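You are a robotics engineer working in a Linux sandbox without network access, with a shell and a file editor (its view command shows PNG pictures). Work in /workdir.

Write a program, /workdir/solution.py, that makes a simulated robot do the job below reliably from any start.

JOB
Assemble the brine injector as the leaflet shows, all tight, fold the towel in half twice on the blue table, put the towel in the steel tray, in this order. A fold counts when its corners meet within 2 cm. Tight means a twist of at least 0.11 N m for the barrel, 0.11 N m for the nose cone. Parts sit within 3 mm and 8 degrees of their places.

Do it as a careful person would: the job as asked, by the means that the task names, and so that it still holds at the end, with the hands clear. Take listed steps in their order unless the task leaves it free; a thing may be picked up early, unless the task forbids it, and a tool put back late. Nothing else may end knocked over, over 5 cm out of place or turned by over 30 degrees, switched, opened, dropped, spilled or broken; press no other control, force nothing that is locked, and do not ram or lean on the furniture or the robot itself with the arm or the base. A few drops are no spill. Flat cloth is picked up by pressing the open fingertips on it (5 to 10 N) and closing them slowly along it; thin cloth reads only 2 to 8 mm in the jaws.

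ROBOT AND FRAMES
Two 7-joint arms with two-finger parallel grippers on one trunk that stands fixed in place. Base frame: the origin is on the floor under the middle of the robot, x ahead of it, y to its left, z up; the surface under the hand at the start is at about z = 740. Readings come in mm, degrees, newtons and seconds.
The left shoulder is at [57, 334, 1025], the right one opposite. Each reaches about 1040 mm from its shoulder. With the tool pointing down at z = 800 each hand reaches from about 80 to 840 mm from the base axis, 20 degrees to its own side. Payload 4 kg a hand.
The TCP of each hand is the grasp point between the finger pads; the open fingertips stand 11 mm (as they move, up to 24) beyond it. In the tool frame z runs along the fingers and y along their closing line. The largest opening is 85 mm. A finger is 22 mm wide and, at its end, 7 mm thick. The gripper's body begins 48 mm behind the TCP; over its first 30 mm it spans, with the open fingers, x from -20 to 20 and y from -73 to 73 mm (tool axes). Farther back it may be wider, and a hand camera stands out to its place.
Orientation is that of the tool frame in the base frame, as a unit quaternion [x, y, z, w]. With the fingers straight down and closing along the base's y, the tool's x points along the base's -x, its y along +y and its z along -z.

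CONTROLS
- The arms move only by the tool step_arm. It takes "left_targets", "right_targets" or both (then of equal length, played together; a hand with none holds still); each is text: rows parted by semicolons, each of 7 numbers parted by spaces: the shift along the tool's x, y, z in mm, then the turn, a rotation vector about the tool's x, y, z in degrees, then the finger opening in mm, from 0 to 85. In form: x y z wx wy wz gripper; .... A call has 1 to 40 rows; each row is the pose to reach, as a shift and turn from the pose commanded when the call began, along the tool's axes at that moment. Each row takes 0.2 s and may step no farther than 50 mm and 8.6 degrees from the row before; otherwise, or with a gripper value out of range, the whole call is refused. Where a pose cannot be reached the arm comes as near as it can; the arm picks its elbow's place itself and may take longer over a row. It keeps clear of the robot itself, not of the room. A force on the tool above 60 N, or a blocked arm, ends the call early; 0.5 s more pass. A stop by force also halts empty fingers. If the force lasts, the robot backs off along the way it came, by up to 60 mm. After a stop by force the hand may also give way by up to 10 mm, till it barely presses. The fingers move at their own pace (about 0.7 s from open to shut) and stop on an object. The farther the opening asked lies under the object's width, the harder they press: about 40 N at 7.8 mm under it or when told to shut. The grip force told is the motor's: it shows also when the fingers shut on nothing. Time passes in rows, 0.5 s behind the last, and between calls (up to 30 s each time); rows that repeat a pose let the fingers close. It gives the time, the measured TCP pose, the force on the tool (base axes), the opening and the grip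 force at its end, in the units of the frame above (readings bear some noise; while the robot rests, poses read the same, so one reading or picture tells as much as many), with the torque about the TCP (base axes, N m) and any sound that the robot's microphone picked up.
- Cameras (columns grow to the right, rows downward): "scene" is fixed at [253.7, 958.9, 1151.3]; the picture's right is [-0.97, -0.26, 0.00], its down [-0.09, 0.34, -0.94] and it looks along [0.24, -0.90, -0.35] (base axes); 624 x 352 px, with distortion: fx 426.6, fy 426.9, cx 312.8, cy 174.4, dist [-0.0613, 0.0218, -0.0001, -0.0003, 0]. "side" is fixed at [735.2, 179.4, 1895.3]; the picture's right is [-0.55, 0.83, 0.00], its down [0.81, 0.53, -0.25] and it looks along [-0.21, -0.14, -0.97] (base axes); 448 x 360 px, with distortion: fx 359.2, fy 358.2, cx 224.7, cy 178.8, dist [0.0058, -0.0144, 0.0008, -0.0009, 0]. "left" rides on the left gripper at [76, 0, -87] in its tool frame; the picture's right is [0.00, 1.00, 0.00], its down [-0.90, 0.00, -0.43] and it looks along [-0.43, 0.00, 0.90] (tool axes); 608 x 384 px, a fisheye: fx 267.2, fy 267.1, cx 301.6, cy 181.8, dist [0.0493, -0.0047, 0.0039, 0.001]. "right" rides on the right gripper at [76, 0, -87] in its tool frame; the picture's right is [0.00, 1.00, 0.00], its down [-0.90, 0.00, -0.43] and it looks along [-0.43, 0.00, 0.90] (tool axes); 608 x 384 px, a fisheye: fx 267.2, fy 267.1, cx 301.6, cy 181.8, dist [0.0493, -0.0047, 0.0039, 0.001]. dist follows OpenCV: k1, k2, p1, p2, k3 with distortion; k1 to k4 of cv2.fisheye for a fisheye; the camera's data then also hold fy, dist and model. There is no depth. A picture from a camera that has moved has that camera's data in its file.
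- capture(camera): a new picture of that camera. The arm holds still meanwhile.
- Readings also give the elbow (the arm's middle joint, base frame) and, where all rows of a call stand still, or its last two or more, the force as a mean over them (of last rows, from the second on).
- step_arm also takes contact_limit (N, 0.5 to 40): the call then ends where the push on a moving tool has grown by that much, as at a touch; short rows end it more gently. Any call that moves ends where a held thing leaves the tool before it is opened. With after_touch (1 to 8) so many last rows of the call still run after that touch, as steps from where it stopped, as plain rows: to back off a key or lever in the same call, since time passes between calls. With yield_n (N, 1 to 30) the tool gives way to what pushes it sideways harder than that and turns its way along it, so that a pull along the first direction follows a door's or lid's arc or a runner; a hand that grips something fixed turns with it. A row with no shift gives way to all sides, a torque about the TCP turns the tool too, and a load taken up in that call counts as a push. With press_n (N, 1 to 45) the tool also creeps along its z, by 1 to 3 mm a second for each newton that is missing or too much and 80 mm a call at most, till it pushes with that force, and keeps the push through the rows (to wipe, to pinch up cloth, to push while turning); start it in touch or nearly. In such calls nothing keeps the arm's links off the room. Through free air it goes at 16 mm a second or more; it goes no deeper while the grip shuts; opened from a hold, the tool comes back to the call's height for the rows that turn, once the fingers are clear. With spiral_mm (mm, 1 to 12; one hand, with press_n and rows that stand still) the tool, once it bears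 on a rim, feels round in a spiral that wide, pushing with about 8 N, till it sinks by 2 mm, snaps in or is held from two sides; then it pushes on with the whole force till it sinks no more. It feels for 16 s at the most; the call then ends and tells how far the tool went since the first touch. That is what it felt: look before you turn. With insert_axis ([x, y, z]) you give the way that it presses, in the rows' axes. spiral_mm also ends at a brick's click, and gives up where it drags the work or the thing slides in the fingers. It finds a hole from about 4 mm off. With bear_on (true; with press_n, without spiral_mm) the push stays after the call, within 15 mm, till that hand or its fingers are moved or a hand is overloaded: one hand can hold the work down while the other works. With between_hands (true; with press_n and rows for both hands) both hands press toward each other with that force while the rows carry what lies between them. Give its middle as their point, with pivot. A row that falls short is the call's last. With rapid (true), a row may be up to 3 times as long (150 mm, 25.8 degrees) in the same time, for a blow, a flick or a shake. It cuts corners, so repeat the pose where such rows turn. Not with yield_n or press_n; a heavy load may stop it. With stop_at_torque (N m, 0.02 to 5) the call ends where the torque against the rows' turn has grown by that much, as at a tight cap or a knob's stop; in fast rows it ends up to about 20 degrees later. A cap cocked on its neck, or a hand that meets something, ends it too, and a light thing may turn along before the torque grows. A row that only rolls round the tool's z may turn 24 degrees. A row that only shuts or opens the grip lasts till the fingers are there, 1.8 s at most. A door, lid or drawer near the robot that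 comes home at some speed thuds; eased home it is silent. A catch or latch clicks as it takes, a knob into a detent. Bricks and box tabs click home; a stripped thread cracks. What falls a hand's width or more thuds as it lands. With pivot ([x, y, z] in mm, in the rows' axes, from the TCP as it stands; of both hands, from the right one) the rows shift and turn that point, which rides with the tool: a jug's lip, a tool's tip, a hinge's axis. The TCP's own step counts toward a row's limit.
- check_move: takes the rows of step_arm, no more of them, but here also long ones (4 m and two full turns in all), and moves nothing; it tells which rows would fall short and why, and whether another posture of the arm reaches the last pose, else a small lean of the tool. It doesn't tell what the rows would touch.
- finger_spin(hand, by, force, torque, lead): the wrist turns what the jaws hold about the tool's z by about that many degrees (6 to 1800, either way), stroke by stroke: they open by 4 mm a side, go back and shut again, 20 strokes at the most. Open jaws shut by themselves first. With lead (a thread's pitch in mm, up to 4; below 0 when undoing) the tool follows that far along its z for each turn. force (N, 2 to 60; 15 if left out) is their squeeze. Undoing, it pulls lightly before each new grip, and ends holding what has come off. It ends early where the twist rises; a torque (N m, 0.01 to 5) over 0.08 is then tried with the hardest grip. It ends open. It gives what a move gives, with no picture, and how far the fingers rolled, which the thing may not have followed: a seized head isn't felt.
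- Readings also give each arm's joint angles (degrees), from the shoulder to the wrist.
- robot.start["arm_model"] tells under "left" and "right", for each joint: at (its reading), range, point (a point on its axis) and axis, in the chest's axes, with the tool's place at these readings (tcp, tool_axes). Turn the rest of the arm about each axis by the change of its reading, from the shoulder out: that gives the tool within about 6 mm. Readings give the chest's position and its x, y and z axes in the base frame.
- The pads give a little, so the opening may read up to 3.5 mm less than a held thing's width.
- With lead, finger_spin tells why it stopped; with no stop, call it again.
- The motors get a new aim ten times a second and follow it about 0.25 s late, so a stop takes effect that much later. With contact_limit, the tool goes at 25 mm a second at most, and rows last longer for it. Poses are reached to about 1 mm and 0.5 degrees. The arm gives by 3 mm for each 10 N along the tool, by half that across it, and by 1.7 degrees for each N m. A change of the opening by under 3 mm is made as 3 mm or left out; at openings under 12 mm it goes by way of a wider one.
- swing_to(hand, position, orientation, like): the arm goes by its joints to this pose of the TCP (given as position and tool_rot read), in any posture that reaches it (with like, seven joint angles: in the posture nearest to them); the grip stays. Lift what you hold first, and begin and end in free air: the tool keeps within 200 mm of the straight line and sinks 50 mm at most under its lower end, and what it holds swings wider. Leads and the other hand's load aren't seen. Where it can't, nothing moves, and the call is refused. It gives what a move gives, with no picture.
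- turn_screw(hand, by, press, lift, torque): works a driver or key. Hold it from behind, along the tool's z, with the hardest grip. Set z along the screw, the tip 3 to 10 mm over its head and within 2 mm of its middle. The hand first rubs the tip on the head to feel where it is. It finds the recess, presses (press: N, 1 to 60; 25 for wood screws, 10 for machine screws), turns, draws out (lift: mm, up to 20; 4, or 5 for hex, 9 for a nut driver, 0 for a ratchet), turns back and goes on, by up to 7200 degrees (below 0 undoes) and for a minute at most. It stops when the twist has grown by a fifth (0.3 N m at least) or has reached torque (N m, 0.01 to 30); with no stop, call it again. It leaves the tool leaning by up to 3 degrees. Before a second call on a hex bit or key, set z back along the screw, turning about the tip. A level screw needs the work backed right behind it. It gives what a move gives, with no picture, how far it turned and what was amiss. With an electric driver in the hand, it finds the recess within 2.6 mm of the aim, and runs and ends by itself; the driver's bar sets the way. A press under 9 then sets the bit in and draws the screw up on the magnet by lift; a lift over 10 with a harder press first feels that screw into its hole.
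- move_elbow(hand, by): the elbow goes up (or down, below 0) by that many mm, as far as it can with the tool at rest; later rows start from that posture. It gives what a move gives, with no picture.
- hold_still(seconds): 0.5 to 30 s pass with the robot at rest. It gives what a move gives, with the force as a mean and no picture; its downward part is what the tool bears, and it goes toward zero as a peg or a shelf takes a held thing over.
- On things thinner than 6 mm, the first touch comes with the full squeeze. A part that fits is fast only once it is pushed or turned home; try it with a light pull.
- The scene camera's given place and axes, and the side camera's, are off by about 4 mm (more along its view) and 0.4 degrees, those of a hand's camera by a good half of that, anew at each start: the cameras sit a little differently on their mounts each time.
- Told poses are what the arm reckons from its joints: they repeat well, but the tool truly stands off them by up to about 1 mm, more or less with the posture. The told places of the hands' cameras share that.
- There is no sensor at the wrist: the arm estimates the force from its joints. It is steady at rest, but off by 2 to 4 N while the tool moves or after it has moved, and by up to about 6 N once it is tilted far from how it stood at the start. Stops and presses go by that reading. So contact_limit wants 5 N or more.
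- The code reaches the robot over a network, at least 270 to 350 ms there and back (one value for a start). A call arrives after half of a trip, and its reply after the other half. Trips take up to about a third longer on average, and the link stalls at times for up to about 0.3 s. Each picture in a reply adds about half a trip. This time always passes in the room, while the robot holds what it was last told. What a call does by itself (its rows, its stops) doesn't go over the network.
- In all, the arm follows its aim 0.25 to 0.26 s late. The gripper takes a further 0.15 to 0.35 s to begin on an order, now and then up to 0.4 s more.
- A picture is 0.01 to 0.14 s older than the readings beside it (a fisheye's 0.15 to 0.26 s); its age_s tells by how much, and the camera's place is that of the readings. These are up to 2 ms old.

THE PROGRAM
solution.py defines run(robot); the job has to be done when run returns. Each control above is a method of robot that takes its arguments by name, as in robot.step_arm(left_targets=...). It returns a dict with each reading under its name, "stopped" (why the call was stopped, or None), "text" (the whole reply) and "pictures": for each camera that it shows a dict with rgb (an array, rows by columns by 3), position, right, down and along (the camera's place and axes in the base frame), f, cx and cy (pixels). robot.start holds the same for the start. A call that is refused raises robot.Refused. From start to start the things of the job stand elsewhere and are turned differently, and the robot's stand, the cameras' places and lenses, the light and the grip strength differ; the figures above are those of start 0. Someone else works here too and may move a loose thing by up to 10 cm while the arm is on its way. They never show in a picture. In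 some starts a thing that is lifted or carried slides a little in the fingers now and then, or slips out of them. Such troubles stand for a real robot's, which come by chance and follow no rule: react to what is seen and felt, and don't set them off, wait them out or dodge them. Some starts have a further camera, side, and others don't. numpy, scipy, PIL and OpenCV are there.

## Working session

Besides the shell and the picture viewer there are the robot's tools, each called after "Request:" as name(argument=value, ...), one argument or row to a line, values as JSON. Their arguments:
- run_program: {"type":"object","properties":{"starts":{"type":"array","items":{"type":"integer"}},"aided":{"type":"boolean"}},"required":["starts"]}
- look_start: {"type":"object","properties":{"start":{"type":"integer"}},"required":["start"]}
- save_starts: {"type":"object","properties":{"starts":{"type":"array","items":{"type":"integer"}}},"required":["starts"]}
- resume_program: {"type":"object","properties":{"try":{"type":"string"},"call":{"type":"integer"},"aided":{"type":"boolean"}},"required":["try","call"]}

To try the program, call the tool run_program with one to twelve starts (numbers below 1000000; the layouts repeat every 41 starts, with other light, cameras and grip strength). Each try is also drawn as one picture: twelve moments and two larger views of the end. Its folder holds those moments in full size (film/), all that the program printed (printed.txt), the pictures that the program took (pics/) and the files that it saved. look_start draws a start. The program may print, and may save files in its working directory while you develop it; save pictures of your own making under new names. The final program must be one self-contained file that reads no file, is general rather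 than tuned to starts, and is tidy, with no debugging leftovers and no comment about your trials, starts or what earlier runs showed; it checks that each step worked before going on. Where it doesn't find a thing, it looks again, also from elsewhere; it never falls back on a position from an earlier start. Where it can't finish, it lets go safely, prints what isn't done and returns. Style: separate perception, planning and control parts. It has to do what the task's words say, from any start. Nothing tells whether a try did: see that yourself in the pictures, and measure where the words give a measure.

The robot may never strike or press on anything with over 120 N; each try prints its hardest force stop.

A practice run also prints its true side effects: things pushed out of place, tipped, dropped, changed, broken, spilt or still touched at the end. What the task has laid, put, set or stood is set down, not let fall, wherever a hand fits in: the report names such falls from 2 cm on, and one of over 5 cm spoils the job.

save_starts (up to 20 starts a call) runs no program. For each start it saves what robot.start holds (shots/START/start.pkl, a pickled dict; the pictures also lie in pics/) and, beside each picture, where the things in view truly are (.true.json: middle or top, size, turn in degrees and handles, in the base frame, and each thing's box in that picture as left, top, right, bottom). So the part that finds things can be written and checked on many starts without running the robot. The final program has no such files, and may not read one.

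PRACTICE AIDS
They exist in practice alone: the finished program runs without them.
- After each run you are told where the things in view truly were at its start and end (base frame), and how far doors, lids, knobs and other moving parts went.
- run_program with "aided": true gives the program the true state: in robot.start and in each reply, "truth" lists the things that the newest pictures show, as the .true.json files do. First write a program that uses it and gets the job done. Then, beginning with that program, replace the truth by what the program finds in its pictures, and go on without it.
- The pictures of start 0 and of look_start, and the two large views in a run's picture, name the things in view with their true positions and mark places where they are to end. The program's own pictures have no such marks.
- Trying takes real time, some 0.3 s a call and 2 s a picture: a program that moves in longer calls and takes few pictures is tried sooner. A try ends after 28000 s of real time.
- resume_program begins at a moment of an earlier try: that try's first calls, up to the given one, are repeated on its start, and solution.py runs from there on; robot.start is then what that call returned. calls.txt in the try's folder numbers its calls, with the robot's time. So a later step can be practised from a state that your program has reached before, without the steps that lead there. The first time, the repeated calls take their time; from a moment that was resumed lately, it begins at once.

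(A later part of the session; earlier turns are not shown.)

View /workdir/runs/019_start35/film.png

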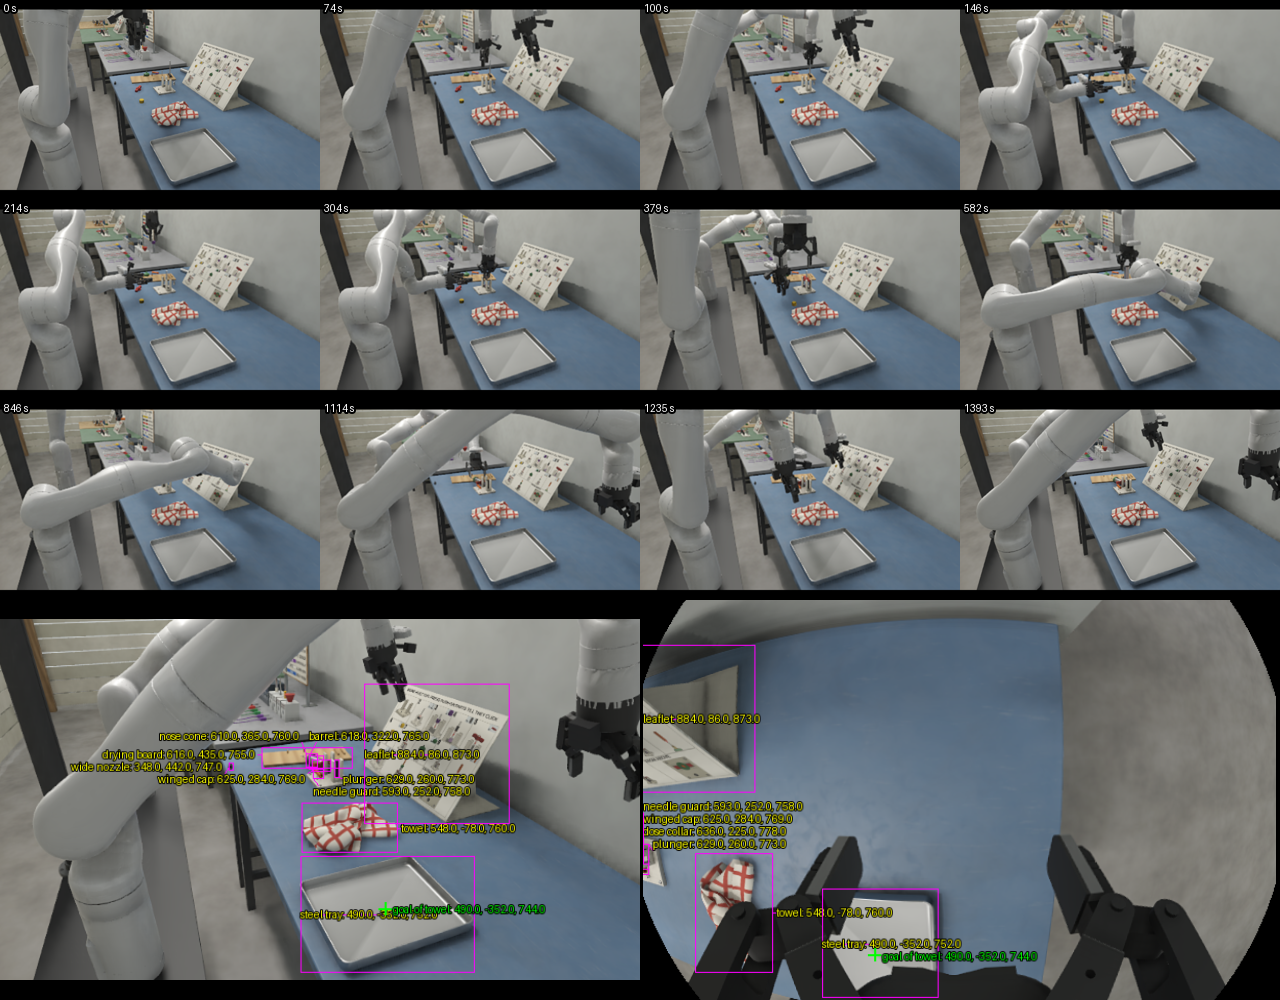

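View /workdir/runs/019_start29/film.png

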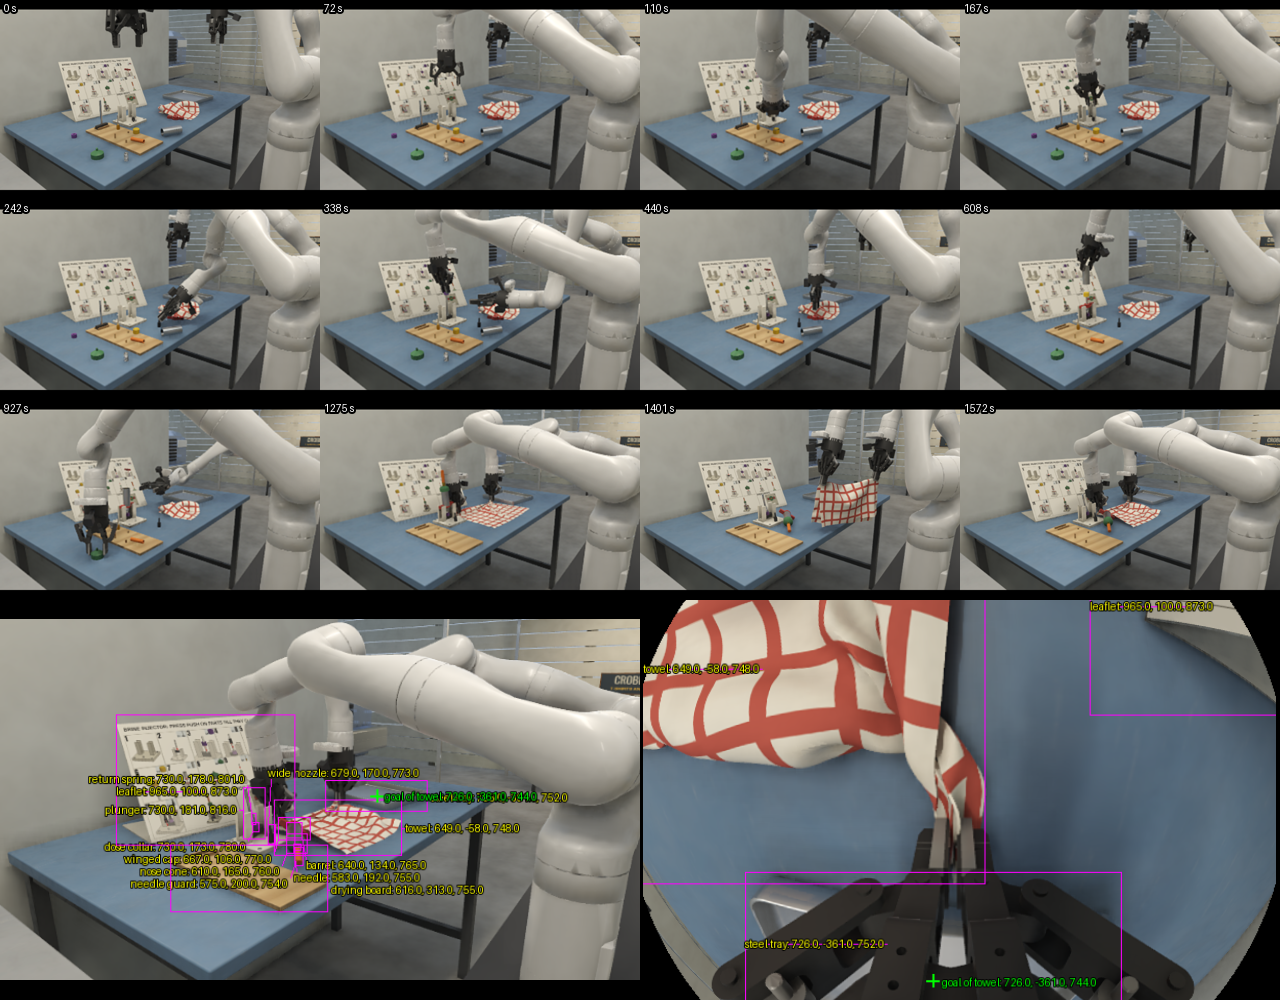

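```bash
cd /workdir; ls runs | tail -15; for s in 40 81 38 79 63; do echo "== $s"; grep -E "CY " runs/019_start$s/log.txt | cut -c1-260; done
```

```text
018_start63
018_start7
018_start79
019_start0
019_start16
019_start23
019_start28
019_start29
019_start35
019_start38
019_start40
019_start6
019_start63
019_start79
019_start81
== 40
CY start t=177 [[-146, -86, 4], [-143, -88, 4], [150, -86, 5], [149, -88, 3]]
CY variant (80, 10, 0.0, False, 20, 6.0, 0.0) [('right', (1, 0)), ('left', (-1, 14))]
CY shut [[-111, -88, 9], [-102, -90, 8], [120, -84, 4], [120, -86, 3]]
CY lifted True [4.8, 4.0] [[-110, -72, 10], [-96, -76, 8], [107, -88, 4], [106, -90, 3]]
CY start t=211 [[-148, -85, 8], [-131, -89, 7], [146, -86, 5], [145, -88, 3]]
CY variant (80, 10, 0.0, False, 20, 6.0, 0.0) [('right', (1, 0)), ('left', (-1, 14))]
CY shut [[-113, -90, 6], [-93, -93, 6], [116, -84, 4], [116, -85, 3]]
CY lifted True [4.3, 10.0] [[-105, -88, 10], [-85, -92, 7], [108, -81, 5], [108, -82, 3]]
CY start t=239 [[-150, -84, 6], [-130, -90, 6], [142, -86, 4], [143, -88, 3]]
CY variant (66, 10, 0.0, False, 20, 6.0, 0.0) [('right', (1, 0)), ('left', (-1, 14))]
CY shut [[-119, -91, 8], [-105, -94, 7], [114, -91, 5], [116, -91, 3]]
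CY lifted True [4.0, 3.6] [[-112, -84, 6], [-99, -87, 6], [104, -89, 5], [107, -90, 3]]
CY start t=274 [[-144, -86, 5], [-131, -88, 5], [145, -87, 5], [148, -87, 4]]
CY variant (80, 6, 0.0, False, 20, 6.0, 0.0) [('right', (1, 0)), ('left', (-1, 14))]
CY shut [[-111, -88, 4], [-101, -89, 5], [114, -85, 4], [115, -86, 3]]
CY lifted True [10.0, 8.4] [[-107, -85, 5], [-96, -86, 5], [106, -85, 5], [107, -86, 3]]
CY start t=307 [[-149, -86, 5], [-138, -88, 5], [145, -86, 5], [146, -88, 3]]
CY variant (80, 10, 40, False, 20, 6.0, 0.0) [('right', (1, 0)), ('left', (-1, 14))]
CY shut [[-78, -88, 5], [-65, -90, 6], [150, -85, 5], [149, -86, 3]]
CY lifted True [6.5, 5.2] [[-67, -85, 5], [-53, -87, 6], [144, -91, 4], [144, -92, 2]]
CY start t=331 [[-144, -86, 5], [-134, -88, 5], [146, -86, 5], [149, -88, 3]]
CY variant (80, 10, 0.0, False, 20, 13, 0.0) [('right', (1, 0)), ('left', (-1, 26))]
CY shut [[-112, -93, 5], [-101, -92, 5], [115, -86, 4], [118, -88, 3]]
CY lifted True [10.3, 4.3] [[-107, -78, 5], [-98, -80, 5], [107, -81, 5], [110, -83, 3]]
CY start t=362 [[-150, -86, 5], [-140, -88, 5], [145, -86, 5], [147, -88, 3]]
CY variant (80, 10, 0.0, False, 20, 3, 0.0) [('right', (1, 0)), ('left', (-1, 26))]
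CY shut [[-112, -100, 4], [-101, -101, 5], [118, -86, 4], [117, -87, 2]]
CY lifted True [9.6, 5.2] [[-107, -79, 4], [-96, -82, 5], [107, -82, 5], [107, -84, 3]]
CY start t=402 [[-151, -85, 5], [-139, -89, 5], [147, -86, 4], [146, -88, 3]]
CY variant (80, 10, 0.0, False, 20, 6.0, 0.0) [('right', (1, 0)), ('left', (-1, 26))]
CY shut [[-116, -88, 4], [-105, -91, 5], [116, -90, 4], [113, -93, 2]]
CY lifted True [10.0, 6.0] [[-108, -80, 5], [-97, -82, 5], [111, -81, 4], [108, -82, 3]]
CY start t=440 [[-147, -85, 4], [-134, -89, 5], [152, -86, 5], [150, -88, 3]]
CY variant (66, 10, 0.0, False, 20, 6.0, 0.0) [('right', (1, 0)), ('left', (-1, 26))]
CY shut [[-115, -89, 6], [-101, -92, 6], [128, -86, 3], [125, -89, 2]]
CY lifted True [4.8, 5.2] [[-106, -87, 5], [-91, -90, 6], [125, -77, 4], [122, -80, 2]]
CY start t=471 [[-152, -86, 5], [-140, -88, 5], [146, -86, 4], [142, -88, 2]]
CY variant (80, 6, 0.0, False, 20, 6.0, 0.0) [('right', (1, 0)), ('left', (-1, 26))]
CY shut [[-117, -89, 7], [-102, -92, 6], [114, -86, 4], [112, -87, 2]]
CY lifted True [6.0, 5.5] [[-105, -92, 4], [-88, -94, 5], [109, -79, 4], [106, -81, 2]]
CY start t=504 [[-143, -86, 4], [-128, -88, 5], [139, -86, 4], [134, -88, 2]]
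CY variant (80, 10, 0.0, False, 20, 13, 0.0) [('right', (1, 0)), ('left', (-1, 26))]
CY shut [[-108, -91, 9], [-92, -94, 8], [111, -87, 3], [105, -89, 1]]
CY lifted True [10.3, 4.0] [[-112, -75, 5], [-96, -78, 6], [101, -79, 4], [96, -80, 2]]
CY start t=528 [[-148, -86, 5], [-132, -88, 5], [147, -86, 4], [142, -88, 2]]
CY variant (80, 10, 0.0, False, 20, 3, 0.0) [('right', (1, 0)), ('left', (-1, 26))]
CY shut [[-115, -90, 4], [-98, -93, 5], [118, -86, 3], [113, -87, 1]]
CY lifted True [4.3, 5.2] [[-109, -81, 4], [-93, -85, 5], [112, -84, 4], [107, -85, 1]]
CY start t=556 [[-145, -86, 4], [-134, -88, 5], [153, -87, 5], [150, -87, 3]]
CY variant (80, 10, 40, False, 20, 6.0, 0.0) [('right', (1, 0)), ('left', (-1, 26))]
CY shut [[-70, -95, 4], [-58, -95, 5], [160, -86, 4], [156, -86, 2]]
CY lifted True [10.0, 4.8] [[-69, -77, 4], [-56, -80, 5], [152, -88, 3], [148, -88, 1]]
CY start t=580 [[-149, -86, 4], [-141, -88, 4], [149, -87, 4], [147, -87, 2]]
CY variant (80, 10, 0.0, False, 20, 13, 0.0) [('right', (1, 0)), ('left', (-1, 26))]
CY shut [[-114, -95, 4], [-106, -95, 5], [117, -88, 4], [115, -89, 3]]
CY lifted True [6.5, 7.6] [[-99, -99, 4], [-89, -99, 5], [109, -81, 5], [106, -82, 3]]
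CY start t=606 [[-144, -87, 4], [-138, -87, 5], [150, -87, 5], [148, -87, 3]]
CY variant (80, 6, 0.0, False, 20, 6.0, 0.0) [('right', (1, 0)), ('left', (-1, 26))]
CY shut [[-110, -94, 4], [-103, -93, 4], [119, -86, 4], [118, -86, 2]]
CY lifted True [7.2, 8.4] [[-98, -99, 5], [-90, -99, 4], [104, -84, 4], [102, -83, 3]]
CY start t=673 [[-137, -87, 4], [-132, -87, 5], [140, -87, 5], [139, -87, 4]]
CY variant (80, 10, 0.0, False, 20, 6.0, 0.0) [('left', (1, 0)), ('right', (-1, 14))]
CY shut [[-103, -92, 4], [-98, -92, 5], [103, -91, 5], [101, -91, 3]]
CY lifted True [6.0, 7.6] [[-92, -86, 4], [-88, -86, 5], [97, -83, 4], [95, -84, 2]]
CY start t=706 [[-138, -87, 4], [-134, -87, 5], [145, -87, 5], [142, -87, 3]]
CY variant (66, 10, 0.0, False, 20, 6.0, 0.0) [('left', (1, 0)), ('right', (-1, 14))]
CY shut [[-114, -86, 4], [-111, -85, 5], [116, -91, 4], [116, -91, 2]]
CY lifted True [6.5, 6.5] [[-102, -82, 4], [-98, -81, 5], [111, -82, 5], [109, -82, 3]]
CY start t=735 [[-146, -87, 4], [-142, -87, 5], [146, -87, 6], [145, -87, 4]]
CY variant (80, 10, 0.0, False, 20, 13, 0.0) [('left', (1, 0)), ('right', (-1, 14))]
CY shut [[-115, -89, 4], [-109, -90, 5], [108, -93, 4], [108, -93, 2]]
== 81
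CY start t=215 [[-147, -86, 7], [-142, -88, 1], [149, -87, 1], [150, -87, 3]]
CY variant (80, 10, 0.0, False, 20, 6.0, 0.0) [('right', (1, 0)), ('left', (-1, 14))]
CY shut [[-113, -91, 6], [-110, -91, 1], [114, -86, 1], [114, -86, 3]]
CY lifted True [4.0, 5.9] [[-112, -82, 7], [-109, -83, 1], [108, -88, 1], [108, -88, 3]]
CY start t=244 [[-137, -87, 8], [-133, -87, 1], [131, -87, 1], [137, -87, 3]]
CY variant (80, 10, 0.0, False, 20, 13, 0.0) [('right', (1, 0)), ('left', (-1, 14))]
CY shut [[-101, -92, 6], [-95, -92, 1], [105, -85, 1], [106, -87, 2]]
CY lifted True [4.9, 4.9] [[-95, -81, 6], [-90, -82, 1], [95, -81, 1], [95, -84, 2]]
CY start t=275 [[-145, -87, 6], [-140, -87, 1], [142, -85, 1], [142, -89, 2]]
CY variant (80, 10, 0.0, False, 20, 3, 0.0) [('right', (1, 0)), ('left', (-1, 14))]
CY shut [[-103, -93, 6], [-98, -93, 1], [110, -85, 1], [106, -90, 2]]
CY lifted True [4.0, 6.5] [[-95, -84, 6], [-91, -85, 1], [101, -81, 2], [95, -86, 2]]
CY start t=306 [[-141, -87, 7], [-137, -87, 1], [149, -84, 2], [144, -90, 2]]
CY variant (80, 10, 40, False, 20, 6.0, 0.0) [('right', (1, 0)), ('left', (-1, 14))]
CY shut [[-63, -94, 6], [-60, -94, 1], [151, -85, 2], [145, -91, 2]]
CY lifted True [4.9, 7.2] [[-53, -85, 7], [-50, -86, 1], [145, -86, 2], [137, -91, 2]]
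CY start t=328 [[-142, -86, 7], [-138, -88, 1], [151, -84, 2], [143, -90, 2]]
CY variant (80, 6, 0.0, False, 20, 6.0, 0.0) [('right', (1, 0)), ('left', (-1, 14))]
CY shut [[-107, -94, 5], [-103, -95, 1], [121, -80, 2], [110, -87, 3]]
CY lifted True [4.0, 5.6] [[-93, -90, 7], [-89, -92, 1], [106, -79, 2], [94, -87, 2]]
CY start t=363 [[-137, -87, 7], [-133, -87, 1], [148, -83, 2], [136, -91, 2]]
CY variant (80, 10, 0.0, False, 20, 6.0, 0.0) [('right', (1, 0)), ('left', (-1, 14))]
CY shut [[-97, -93, 5], [-95, -93, 1], [115, -84, 2], [101, -92, 3]]
CY lifted True [4.0, 4.3] [[-94, -83, 7], [-92, -83, 1], [103, -80, 2], [90, -88, 2]]
CY start t=395 [[-139, -87, 7], [-137, -87, 1], [153, -83, 2], [141, -91, 2]]
CY variant (66, 10, 0.0, False, 20, 6.0, 0.0) [('right', (1, 0)), ('left', (-1, 14))]
CY shut [[-105, -109, 5], [-101, -109, 1], [129, -82, 2], [118, -88, 3]]
CY lifted False [2.9, 1.6] [[-108, -105, 7], [-103, -105, 1], [121, -80, 2], [110, -87, 3]]
CY start t=426 [[-136, -86, 6], [-132, -88, 1], [144, -85, 2], [138, -89, 2]]
CY variant (80, 10, 0.0, False, 20, 3, 0.0) [('right', (1, 0)), ('left', (-1, 14))]
CY shut [[-103, -86, 6], [-102, -85, 1], [113, -84, 2], [110, -86, 2]]
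CY lifted False [7.2, 2.3] [[-101, -69, 7], [-100, -70, 1], [113, -75, 2], [110, -78, 3]]
CY start t=459 [[-142, -87, 6], [-140, -87, 1], [150, -85, 2], [148, -89, 2]]
CY variant (80, 10, 0.0, False, 20, 6.0, 0.0) [('right', (1, 0)), ('left', (-1, 14))]
CY shut [[-113, -108, 7], [-111, -108, 1], [129, -99, 2], [128, -101, 2]]
CY lifted False [2.0, 1.6] [[-113, -109, 7], [-111, -109, 1], [126, -91, 2], [125, -93, 3]]
CY degraded
CY start t=700 [[-150, -78, 6], [-137, -96, 8], [155, -86, 4], [142, -88, 2]]
CY variant (80, 10, 0.0, False, 20, 6.0, 0.0) [('right', (1, 0)), ('left', (-1, 14))]
CY shut [[-110, -83, 7], [-97, -100, 11], [125, -82, 3], [115, -81, 1]]
CY lifted True [4.3, 5.6] [[-107, -75, 6], [-93, -93, 9], [102, -93, 3], [93, -89, 1]]
CY degraded
== 38
CY start t=366 [[-147, -85, 7], [-142, -89, 11], [151, -87, 5], [149, -87, 3]]
CY variant (80, 10, 0.0, False, 20, 6.0, 0.0) [('left', (-1, 0)), ('right', (-1, 26))]
CY shut [[-117, -94, 4], [-106, -97, 9], [113, -92, 4], [110, -91, 2]]
CY lifted True [4.0, 3.2] [[-105, -94, 6], [-90, -98, 8], [112, -88, 5], [110, -89, 3]]
CY start t=399 [[-146, -85, 6], [-132, -89, 8], [147, -87, 4], [146, -87, 3]]
CY variant (80, 10, 40, False, 20, 6.0, 0.0) [('left', (-1, 0)), ('right', (-1, 26))]
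CY shut [[-81, -81, 5], [-68, -85, 8], [148, -86, 4], [147, -87, 2]]
CY lifted True [7.6, 3.6] [[-65, -77, 6], [-52, -81, 9], [154, -84, 5], [152, -84, 3]]
CY start t=422 [[-140, -85, 6], [-127, -89, 8], [138, -87, 5], [136, -87, 3]]
CY variant (80, 10, 0.0, False, 20, 3, 0.0) [('left', (-1, 0)), ('right', (-1, 26))]
CY shut [[-102, -90, 5], [-86, -92, 8], [102, -86, 4], [100, -86, 2]]
CY lifted True [9.2, 3.6] [[-95, -87, 6], [-79, -89, 9], [97, -81, 4], [95, -83, 3]]
CY degraded
CY start t=696 [[154, -85, 1], [147, -89, 1], [-149, -88, 4], [-143, -86, 1]]
CY variant (80, 10, 0.0, False, 20, 6.0, 0.0) [('left', (1, 14)), ('right', (1, 0))]
CY shut [[123, -75, 1], [116, -80, 1], [-107, -90, 2], [-102, -87, 1]]
CY lifted True [3.6, 4.0] [[119, -83, 1], [111, -87, 1], [-100, -87, 3], [-96, -84, 1]]
CY start t=729 [[155, -86, 1], [147, -88, 1], [-140, -89, 4], [-137, -85, 1]]
CY variant (66, 10, 0.0, False, 20, 6.0, 0.0) [('left', (1, 14)), ('right', (1, 0))]
CY shut [[128, -88, 1], [122, -89, 1], [-110, -88, 3], [-107, -86, 1]]
CY lifted True [3.6, 3.6] [[117, -100, 1], [111, -101, 2], [-86, -99, 7], [-100, -85, 1]]
CY degraded
== 79
CY start t=294 [[148, 89, 4], [151, 85, 5], [-144, 85, 11], [-144, 89, 1]]
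CY variant (80, 10, 0.0, False, 20, 6.0, 0.0) [('left', (1, 14)), ('right', (-1, 0))]
CY shut [[115, 93, 4], [116, 91, 5], [-108, 87, 9], [-113, 87, 1]]
CY lifted True [3.6, 5.6] [[108, 86, 5], [109, 84, 5], [-100, 84, 8], [-105, 85, 1]]
CY start t=324 [[145, 88, 4], [147, 86, 5], [-144, 86, 9], [-147, 88, 1]]
CY variant (80, 10, 40, False, 20, 6.0, 0.0) [('left', (1, 14)), ('right', (-1, 0))]
CY shut [[145, 97, 4], [146, 95, 5], [-71, 88, 10], [-75, 90, 1]]
CY lifted True [3.2, 5.6] [[147, 85, 4], [148, 83, 5], [-57, 91, 9], [-60, 93, 1]]
CY start t=347 [[145, 88, 4], [146, 86, 5], [-145, 86, 9], [-148, 88, 1]]
CY variant (80, 6, 0.0, False, 20, 6.0, 0.0) [('left', (1, 14)), ('right', (-1, 0))]
CY shut [[109, 89, 4], [110, 87, 5], [-110, 90, 10], [-112, 92, 1]]
CY lifted True [5.6, 4.8] [[105, 79, 4], [106, 77, 5], [-103, 83, 8], [-105, 85, 1]]
CY start t=376 [[152, 88, 4], [153, 86, 5], [-140, 86, 9], [-143, 88, 1]]
CY variant (80, 10, 0.0, False, 20, 3, 0.0) [('left', (1, 14)), ('right', (-1, 0))]
CY shut [[114, 95, 4], [114, 93, 5], [-104, 92, 8], [-105, 95, 1]]
CY lifted True [3.2, 4.4] [[107, 84, 4], [107, 82, 5], [-94, 91, 11], [-92, 96, 1]]
CY start t=403 [[145, 88, 5], [146, 86, 5], [-144, 85, 10], [-144, 89, 1]]
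CY variant (66, 10, 0.0, False, 20, 6.0, 0.0) [('left', (1, 14)), ('right', (-1, 0))]
CY shut [[116, 93, 4], [117, 91, 5], [-117, 87, 11], [-117, 91, 1]]
CY lifted True [3.2, 5.6] [[108, 83, 5], [109, 81, 5], [-107, 79, 11], [-106, 83, 1]]
CY start t=439 [[147, 88, 4], [148, 86, 5], [-146, 85, 10], [-147, 89, 1]]
CY variant (80, 10, 0.0, False, 20, 13, 0.0) [('left', (1, 14)), ('right', (-1, 0))]
CY shut [[113, 95, 4], [107, 92, 5], [-112, 91, 10], [-112, 95, 1]]
CY lifted True [3.2, 5.6] [[108, 88, 6], [101, 86, 5], [-96, 93, 8], [-97, 96, 1]]
CY start t=469 [[145, 87, 9], [135, 87, 6], [-141, 86, 9], [-142, 88, 1]]
CY variant (80, 10, 0.0, False, 20, 6.0, 0.0) [('left', (1, 14)), ('right', (-1, 0))]
CY shut [[112, 90, 4], [106, 88, 4], [-104, 87, 8], [-105, 90, 1]]
CY lifted False [2.8, 7.6] [[108, 76, 6], [103, 74, 6], [-94, 82, 8], [-95, 85, 1]]
CY start t=502 [[146, 88, 6], [141, 86, 6], [-139, 86, 8], [-141, 88, 1]]
CY variant (80, 10, 0.0, False, 20, 3, 0.0) [('left', (1, 14)), ('right', (-1, 0))]
CY shut [[116, 103, 7], [110, 102, 7], [-115, 103, 7], [-115, 106, 1]]
CY lifted False [1.6, 3.2] [[116, 104, 6], [111, 102, 6], [-113, 98, 9], [-113, 101, 1]]
CY start t=537 [[149, 88, 5], [144, 86, 5], [-142, 86, 8], [-145, 88, 1]]
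CY variant (66, 10, 0.0, False, 20, 6.0, 0.0) [('left', (1, 14)), ('right', (-1, 0))]
CY shut [[121, 85, 5], [117, 83, 5], [-116, 82, 9], [-118, 85, 1]]
CY lifted False [2.4, 4.0] [[108, 79, 5], [105, 77, 6], [-104, 75, 9], [-106, 78, 1]]
CY start t=568 [[150, 88, 5], [148, 86, 6], [-140, 86, 9], [-141, 88, 1]]
CY variant (80, 10, 0.0, False, 20, 13, 0.0) [('left', (1, 14)), ('right', (-1, 0))]
CY shut [[108, 114, 5], [106, 111, 6], [-103, 106, 8], [-106, 107, 1]]
CY lifted False [2.0, 6.0] [[106, 102, 5], [103, 100, 6], [-97, 101, 6], [-103, 101, 1]]
CY start t=596 [[145, 89, 5], [143, 85, 6], [-135, 87, 8], [-142, 87, 1]]
CY variant (80, 6, 0.0, False, 20, 6.0, 0.0) [('left', (1, 14)), ('right', (-1, 0))]
CY shut [[103, 109, 4], [103, 107, 5], [-99, 105, 8], [-104, 107, 1]]
CY lifted False [1.6, 6.8] [[99, 113, 4], [100, 110, 5], [-84, 102, 6], [-91, 101, 1]]
CY start t=623 [[136, 88, 4], [137, 86, 5], [-127, 88, 9], [-135, 86, 1]]
CY variant (80, 10, 0.0, False, 20, 6.0, 0.0) [('left', (1, 14)), ('right', (-1, 0))]
CY shut [[89, 111, 10], [89, 109, 10], [-88, 98, 7], [-99, 95, 1]]
CY lifted False [1.6, 4.4] [[86, 106, 4], [84, 102, 5], [-79, 90, 7], [-90, 87, 1]]
CY start t=653 [[140, 90, 5], [136, 84, 4], [-131, 89, 9], [-142, 85, 1]]
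CY variant (80, 10, 40, False, 20, 6.0, 0.0) [('left', (1, 14)), ('right', (-1, 0))]
CY shut [[137, 104, 5], [133, 96, 4], [-45, 113, 6], [-58, 113, 1]]
CY lifted False [0.0, 4.0] [[144, 101, 5], [139, 95, 5], [-40, 116, 7], [-54, 115, 1]]
CY degraded
== 63
```

```bash
cd /workdir; cat src/l_towel.py
```

```text
# ---------------------------------------------------------------------------
# Control: the towel
# ---------------------------------------------------------------------------

class TowelWork:
    """Spreads, folds and stows the towel, all by one means: pinch it up, let it hang, and draw it out flat."""

    def __init__(self, rig, scout):
        self.rig, self.scout, self.floor = rig, scout, Floor(rig.things)
        self.spot, self.long = rig.things["towel"].pose.p, Y
        self.folds, self.spine, self.last, self.wary, self.setbacks, self.thickness = [], X, [], True, 0, 0.0
        self.side = 1  # whether the four corners lie to the left (1) or right (-1) of the way that the spine faces
        self.habit = 0  # how many times in a row the towel was stretched, or, below 0, shaken out

    def run(self):
        for attempt in range(24):
            try:
                if self.advance(min(max(attempt - 6, 0) + 3 * self.setbacks, 8)):
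                    return
            except Trouble as trouble:
                print(f"At the towel: {trouble}")
                self.setbacks += 1
                self.rig.let_go()
        raise Failure("the towel could not be folded and stowed")

    def advance(self, variety):
        """Look at the towel and do what it needs next; tells whether nothing was left to do."""
        things = self.rig.things
        if len(self.folds) == 2:
            self.scout.find_again("tray", find_tray)
        outline = self.inspect()
        stowed = len(self.folds) == 2 and outline.share_in(things["tray"]) > 0.5
        if self.folds and not self.is_folded(outline, stowed):
            self.folds = []
        if len(self.folds) == 2 and outline.share_in(things["tray"]) > 0.97:
            return True
        if len(self.folds) == 2:
            options = stowings(things["tray"], outline, self.spine, self.side)
        elif self.folds:
            options = second_folds(self.floor, outline, self.spine, self.folds[0])
        else:
            options = (first_folds(self.floor, outline, self.spine * bool(self.last))
                       + stretchings(self.floor, outline, self.last, 5 * max(self.habit - 1, 0))
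                       + shakings_out(self.floor, outline, self.last, 4 * max(-self.habit - 2, 0)))
        for option in options:
            option.cost += variety * self.rig.chance.random()
        done = self.handle(options, outline)
        if done and done.folded:
            self.folds.append(done.folded)
        if done:
            self.habit = 0 if self.folds else max(self.habit, 0) + 1 if done.hang.neat else min(self.habit, 0) - 1
        return False

    def is_folded(self, outline, stowed):
        if stowed:
            return max(outline.rectangle(self.spine)[1:]) < max(self.folds[-1]) + 35
        return outline.fold_gap(self.spine, *self.folds[-1]) < 20

    def inspect(self):
        """The towel's outline, seen from above."""
        rig = self.rig
        for distance in (380 if self.folds else 460, 460, 500, 540):
            angles = lattice(range(0, 360, 15), (-10, 0, 10, -25))
            poses = [viewpoint(self.spot, distance, down(bearing(self.long) + 90 + yaw, pitch), 15) for yaw, pitch in angles]
            costs = np.abs(angles[:, 1] + 10) / 10 + np.abs(wrap(angles[:, 0], 90)) / 10 + np.abs(wrap(angles[:, 0], 180)) / 30
            rig.lead(rig.right, rig.choices(rig.right, poses, costs), 85, rig.aside(rig.left, self.spot))
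            outline = Outline(rig.look(rig.right), rig.things, self.spot)
            rig.things["towel"] = outline.body(45) if outline.area else self.scout.hunt_towel()
            shift, self.spot = norm(rig.things["towel"].pose.p - self.spot), rig.things["towel"].pose.p
            if outline.area and (shift < 90 or outline.free.mean() > 0.95):
                return outline
        raise Trouble("the towel is not to be seen in full")

    def handle(self, options, outline):
        """Carry out the best of these options; returns it if the cloth was held to the end."""
        rig = self.rig
        option, courses = self.approach(options)
        arms = [course.arm for course in courses]
        if self.wary and (outline.likeness_near(option.nips[-1].point, rig.look(arms[-1])) or 1) < 0.45:
            self.wary = False
            return None
        self.wary = True
        held = self.pinch(option, courses) and self.lay(option, courses)
        rig.follow({arm: [arm.pose @ Pose(-55 * Z)] for arm in arms}, step=12)
        self.setbacks = 0 if held else self.setbacks + 1
        if held:
            self.side = np.sign(np.cross(self.spine, front_of(option.nips))[2]) if option.folded else self.side
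            self.spine, self.spot = option.way, vec(*option.end[:2], TABLE_Z) - (option.hang.drop - option.pinch.ahead) / 2 * option.way
            self.long = self.spine if option.hang.drop > option.hang.span + 20 else np.cross(Z, self.spine)
            self.last = abreast(option.end + (option.pinch.ahead - 28) * option.way, option.way, option.hang.span, 0, len(arms))
        return option if held else None

    def approach(self, options):
        """Bring the hands over the nips of the best option whose whole course is in reach from there."""
        rig = self.rig
        for _ in range(4):
            option, courses = plan_handling(rig.planner, options)
            if courses is None:
                break
            with contextlib.suppress(Blocked):
                if self.hover(courses, option.pinch.sweep) and rig.in_reach({c.arm: [(pose, 20) for pose in c.way] for c in courses}):
                    return option, courses
            options = [other for other in options if other.nips is not option.nips or other.way @ option.way < 0.99]
        raise Trouble("the hands can't get at the towel")

    def hover(self, courses, opening):
        rig, arms = self.rig, [course.arm for course in courses]
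        if len(courses) == 2:
            return rig.travel_both({c.arm: (c.poses[0], c.joints[0]) for c in courses}, dict.fromkeys(arms, opening))
        stops, idle = list(zip(courses[0].way, courses[0].joints)), rig.other(arms[0])
        nearest = max((pose.p for pose in courses[0].way), key=lambda point: idle.kinematics.outward * point[1])
        rig.lead(arms[0], stops[:1], opening, rig.aside(idle, nearest), stops[::3])
        return True

    def pinch(self, option, courses):
        """Gather the cloth up between the fingers and lift it a little. If a layer stays behind, smooth it out again."""
        rig, pinch = self.rig, option.pinch
        creeps = {course.arm: pinch.creep * nip.outward for course, nip in zip(courses, option.nips)}
        rig.follow({c.arm: [c.poses[1].shifted((fingertip(pinch.sweep) - 13) * Z)] for c in courses}, step=15, rest=0)
        for wait in (8, 2, 2):
            start = min(pinch.sweep, *(arm.width + 1 for arm in creeps))
            widths = [start] * wait + [*np.linspace(start, 0, round(start / pinch.pace) + 1), 0]
            if not rig.play({arm: [(arm.aim.shifted((start - width) / pinch.sweep * creep), width) for width in widths]
                             for arm, creep in creeps.items()}, press_n=10 if self.setbacks else pinch.press):
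                break
        pressed = {arm: arm.pose for arm in creeps}
        if self.draw(courses, slice(2, 3), 12):
            self.thickness = self.thickness if self.folds else min(arm.width for arm in creeps)
            return True
        rig.follow({arm: [pose.shifted(HOVER * Z)] for arm, pose in pressed.items()}, step=10, rest=0)
        self.smooth({arm: -creep for arm, creep in creeps.items()}, pinch.sweep)
        return False

    def smooth(self, shifts, sweep):
        """Set the fingertips down on the cloth and open them along it, while each hand makes its shift."""
        widths = [0] * 6 + list(np.linspace(0, sweep, round(sweep / 5) + 1))
        self.rig.play({arm: [(arm.aim.shifted((fingertip(width) - fingertip(0) - HOVER + 1) * Z + width / sweep * shift), width)
                             for width in widths] for arm, shift in shifts.items()}, press_n=5)

    def lay(self, option, courses):
        """Let the cloth hang, draw it out and open the fingers; tells whether they held it to the end."""
        rig, arms = self.rig, [course.arm for course in courses]
        held = not option.hang.slack or self.draw(courses, slice(3, 4), 25) and self.tauten(option, courses)
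        held = held and self.draw(courses, slice(3, 5), 25) and self.draw(courses, slice(5, 8), 18)
        held = held and (not option.pinch.smooths or self.draw(courses, slice(8, -1), 9))
        if not held:
            self.last = []
            if len(arms) == 2:
                rig.follow({course.arm: [course.poses[-2].shifted(25 * Z)] for course in courses}, step=20, contact_limit=12)
            rig.follow({arm: [arm.pose.shifted(min(TABLE_Z + 45 - arm.pose.p[2], 0) * Z)] for arm in arms}, step=20, contact_limit=8)
        if held and option.pinch.smooths:
            self.smooth(dict.fromkeys(arms, option.pinch.stroke * option.way), option.pinch.sweep)
        else:
            rig.play({arm: [(arm.aim, width) for width in (16, 32)] for arm in arms})
        return held

    def tauten(self, option, courses):
        """Move the hands apart till the cloth is taut between them, and fit the rest of their courses to that span."""
        def line():
            first, second = (course.arm.pose @ (fingertip(0) * Z) for course in courses)
            return second - first

        shift = (WIDEST - norm(line())) / 2 * unit(line() * [1, 1, 0])
        self.rig.follow({c.arm: [c.arm.aim.shifted(sign * shift)] for c, sign in zip(courses, (-1, 1))}, step=4, rest=0, contact_limit=6)
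        option.hang = Hang.by_corners(norm(line()) - 6)
        for course, nips in zip(courses, zip(*option.stages())):
            course.poses[3:-1] = [nip.tool(*course.stance) for nip in nips[3:]]
        return min(course.arm.width for course in courses) > 0.9

    def draw(self, courses, stages, step):
        """Run through some stages; tells whether each hand got there with the cloth, and with more than one layer of a folded one."""
        self.rig.follow({course.arm: course.poses[stages] for course in courses}, step=step)
        arrived = all(norm(course.arm.pose.p - course.poses[stages][-1].p) < 22 for course in courses)
        return arrived and min(course.arm.width for course in courses) > (1.25 * self.thickness if self.folds else 0.9)
```

```bash
cd /workdir; cat exp/e15.py; cat exp/which.py; wc -l src/*.py
```

```text
class TimeUp(BaseException): pass
def cap_time(rig, limit):
    old, t0 = Rig.call, time.time()
    def call(self, *a, **k):
        if time.time() - t0 > limit or self.reply['t'] > CAP_S: raise TimeUp()
        return old(self, *a, **k)
    Rig.call = call
def corners(): return np.array(TRUTH['towel']['own_corners'], float)
def true_gap(n):
    g = sorted(norm((a - b)[:2]) for a, b in itertools.combinations(corners(), 2))
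    return g[1] if n == 1 else g[-1]
_is_folded = TowelWork.is_folded
def is_folded(self, outline, stowed):
    r = _is_folded(self, outline, stowed); g = true_gap(len(self.folds))
    log('PRINT fold', len(self.folds), 'stowed' * bool(stowed), 'seen', r, 'true %.0f' % g, 'in %.2f' % outline.share_in(self.rig.things['tray']))
    return g < (25, 45)[len(self.folds) - 1] if CYCLES[0] else r
TowelWork.is_folded = is_folded
CYCLES, FINAL = [0], [True]
def cy_coords(nips):
    middle, out = np.mean([n.point for n in nips], 0), front_of(nips); c = corners() - middle
    return np.c_[c @ out, c @ np.cross(Z, out), c[:, 2]]
def note(what, nips): log('CY', what, cy_coords(nips).round().astype(int).tolist())
_draw, _pinch0 = TowelWork.draw, TowelWork.pinch
NOW = [None]
def pinch(self, option, courses):
    NOW[0] = option if option.folded and self.folds else None
    if NOW[0]: note('start t=%.0f' % self.rig.reply['t'], option.nips); log('CY variant', dataclasses.astuple(option.pinch), [(c.arm.name, c.stance) for c in courses])
    return _pinch0(self, option, courses)
def draw(self, courses, stages, step):
    if NOW[0] and stages.start == 2:
        tag('shut'); self.rig.robot.capture(camera='right'); note('shut', NOW[0].nips)
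    r = _draw(self, courses, stages, step)
    if NOW[0] and stages.start == 2:
        tag('lifted'); [self.rig.robot.capture(camera=c.arm.name) for c in courses]; note('lifted %s %s' % (r, [c.arm.width for c in courses]), NOW[0].nips)
        p = cy_coords(NOW[0].nips); ah = p[:, 0] > 0
        return r and (FINAL[0] is True or FINAL[0] == 'try' and abs(p[ah, 0].mean() + p[~ah, 0].mean() - 5) < 7)
    return r
TowelWork.pinch, TowelWork.draw = pinch, draw
F2 = FOLDS[1]
VARIANTS = [F2] + [dataclasses.replace(F2, **k) for k in (dict(press=6), dict(creep=40), dict(pace=3), dict(sweep=66), dict(pace=13))]
def advance(self, variety, _advance=TowelWork.advance):
    things = self.rig.things
    if not CYCLES[0] or not self.folds:
        FINAL[0] = True
        return _advance(self, variety)
    if len(self.folds) == 2:
        FINAL[0] = True; self.scout.find_again('tray', find_tray) if self.first else None; self.first = False
        outline = self.inspect(); stowed = outline.share_in(things['tray']) > 0.5
        if not self.is_folded(outline, stowed) or stowed: self.folds = []; return False
        self.handle(stowings(things['tray'], outline, self.spine, self.side), outline); return False
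    outline = self.inspect(); self.first = True
    if not self.is_folded(outline, False): self.folds = []; return False
    best, _ = plan_handling(self.rig.planner, second_folds(self.floor, outline, self.spine, self.folds[0]))
    if not best or not best.folded: return _advance(self, variety)
    out, order = front_of(best.nips), [0, *self.rig.chance.permutation(6), *self.rig.chance.permutation(6), *self.rig.chance.permutation(6), *[0] * 5]
    for k, v in enumerate(order):
        c = corners(); ah = (c - c.mean(0)) @ out > 0; e1, e2 = c[ah].mean(0), c[~ah].mean(0); across = unit((e1 - e2) * [1, 1, 0])
        inward = np.cross(across, Z); inward *= np.sign(inward @ self.spine)
        if true_gap(1) > 32 or norm(e1 - e2) < 262: log('CY degraded'); self.folds = []; return False
        FINAL[0] = 'try' if k > 18 else False
        offset = 2.5 if k == 0 or k > 18 else self.rig.chance.uniform(-1, 6)
        middle = vec(*((e1 + e2) / 2 + 87 * inward - offset * across)[:2], TABLE_Z)
        options = [o for o in halving(self.floor, abreast(middle, across, 139), VARIANTS[v], 175, 145, 0) if o.way @ best.way > 0.8]
        self.wary = False; self.setbacks = 0
        done = self.handle(options, outline)
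        if done: self.folds.append(done.folded); return False
        tag('after'); self.rig.robot.capture(camera='right')
    return False
TowelWork.advance = advance
def run(robot):
    global HANG
    rig, scout = begin(robot); s = which_start(); log('START', s, time.time())
    try:
        HANG = True; cap_time(rig, WALL)
        if s in (40, 38, 22):
            CYCLES[0] = 1; rig.chance = np.random.default_rng(int(time.time() * 1000) % 1000); guarded(rig, lambda: towel_only(rig, scout))
        else:
            guarded(rig, lambda: (assembly_only(rig, scout), print('assembled at %.0f' % rig.reply['t']), TowelWork(rig, scout).run()))
    except TimeUp:
        log('TIMEUP'); print('time up at %.0f' % rig.reply['t'])
CAP_S, WALL = 5000, 72 * 60
TOWELS = {0: [558, -160], 1: [441, -77], 2: [525, -96], 3: [508, -124], 4: [514, -7], 5: [469, -171], 6: [629, -112], 7: [587, 17], 8: [558, -32], 9: [654, -173], 10: [586, -155], 11: [508, -136], 12: [354, -110], 13: [429, -192], 14: [529, -79], 15: [514, -150], 16: [489, -43], 17: [616, -53], 18: [565, -27], 19: [556, 18], 20: [570, -230], 21: [587, 26], 22: [564, -115], 23: [586, -26], 24: [429, -35], 25: [523, -40], 26: [619, -87], 27: [555, -135], 28: [601, -41], 29: [627, -79], 30: [490, -103], 31: [479, -34], 32: [568, -129], 33: [473, -88], 34: [471, -139], 35: [548, -78], 36: [526, -14], 37: [518, 9], 38: [522, -133], 39: [470, -129], 40: [559, -154]}
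def which_start(): return min(TOWELS, key=lambda k: norm(np.array(TOWELS[k]) - TRUTH["towel"]["centre"][:2])) if "towel" in TRUTH else -1
   101 src/a_geom.py
    85 src/b_kin.py
   100 src/c_shapes.py
   114 src/c_things.py
   157 src/d_view.py
   183 src/e_fit.py
   126 src/f_furniture.py
   253 src/g_parts.py
   209 src/g_towel.py
   286 src/h_plan.py
   310 src/h_plan2.py
   366 src/h_plan3.py
   216 src/i_control.py
   174 src/j_scout.py
   306 src/k_assembly.py
   176 src/l_towel.py
    19 src/m_job.py
  3181 total
```

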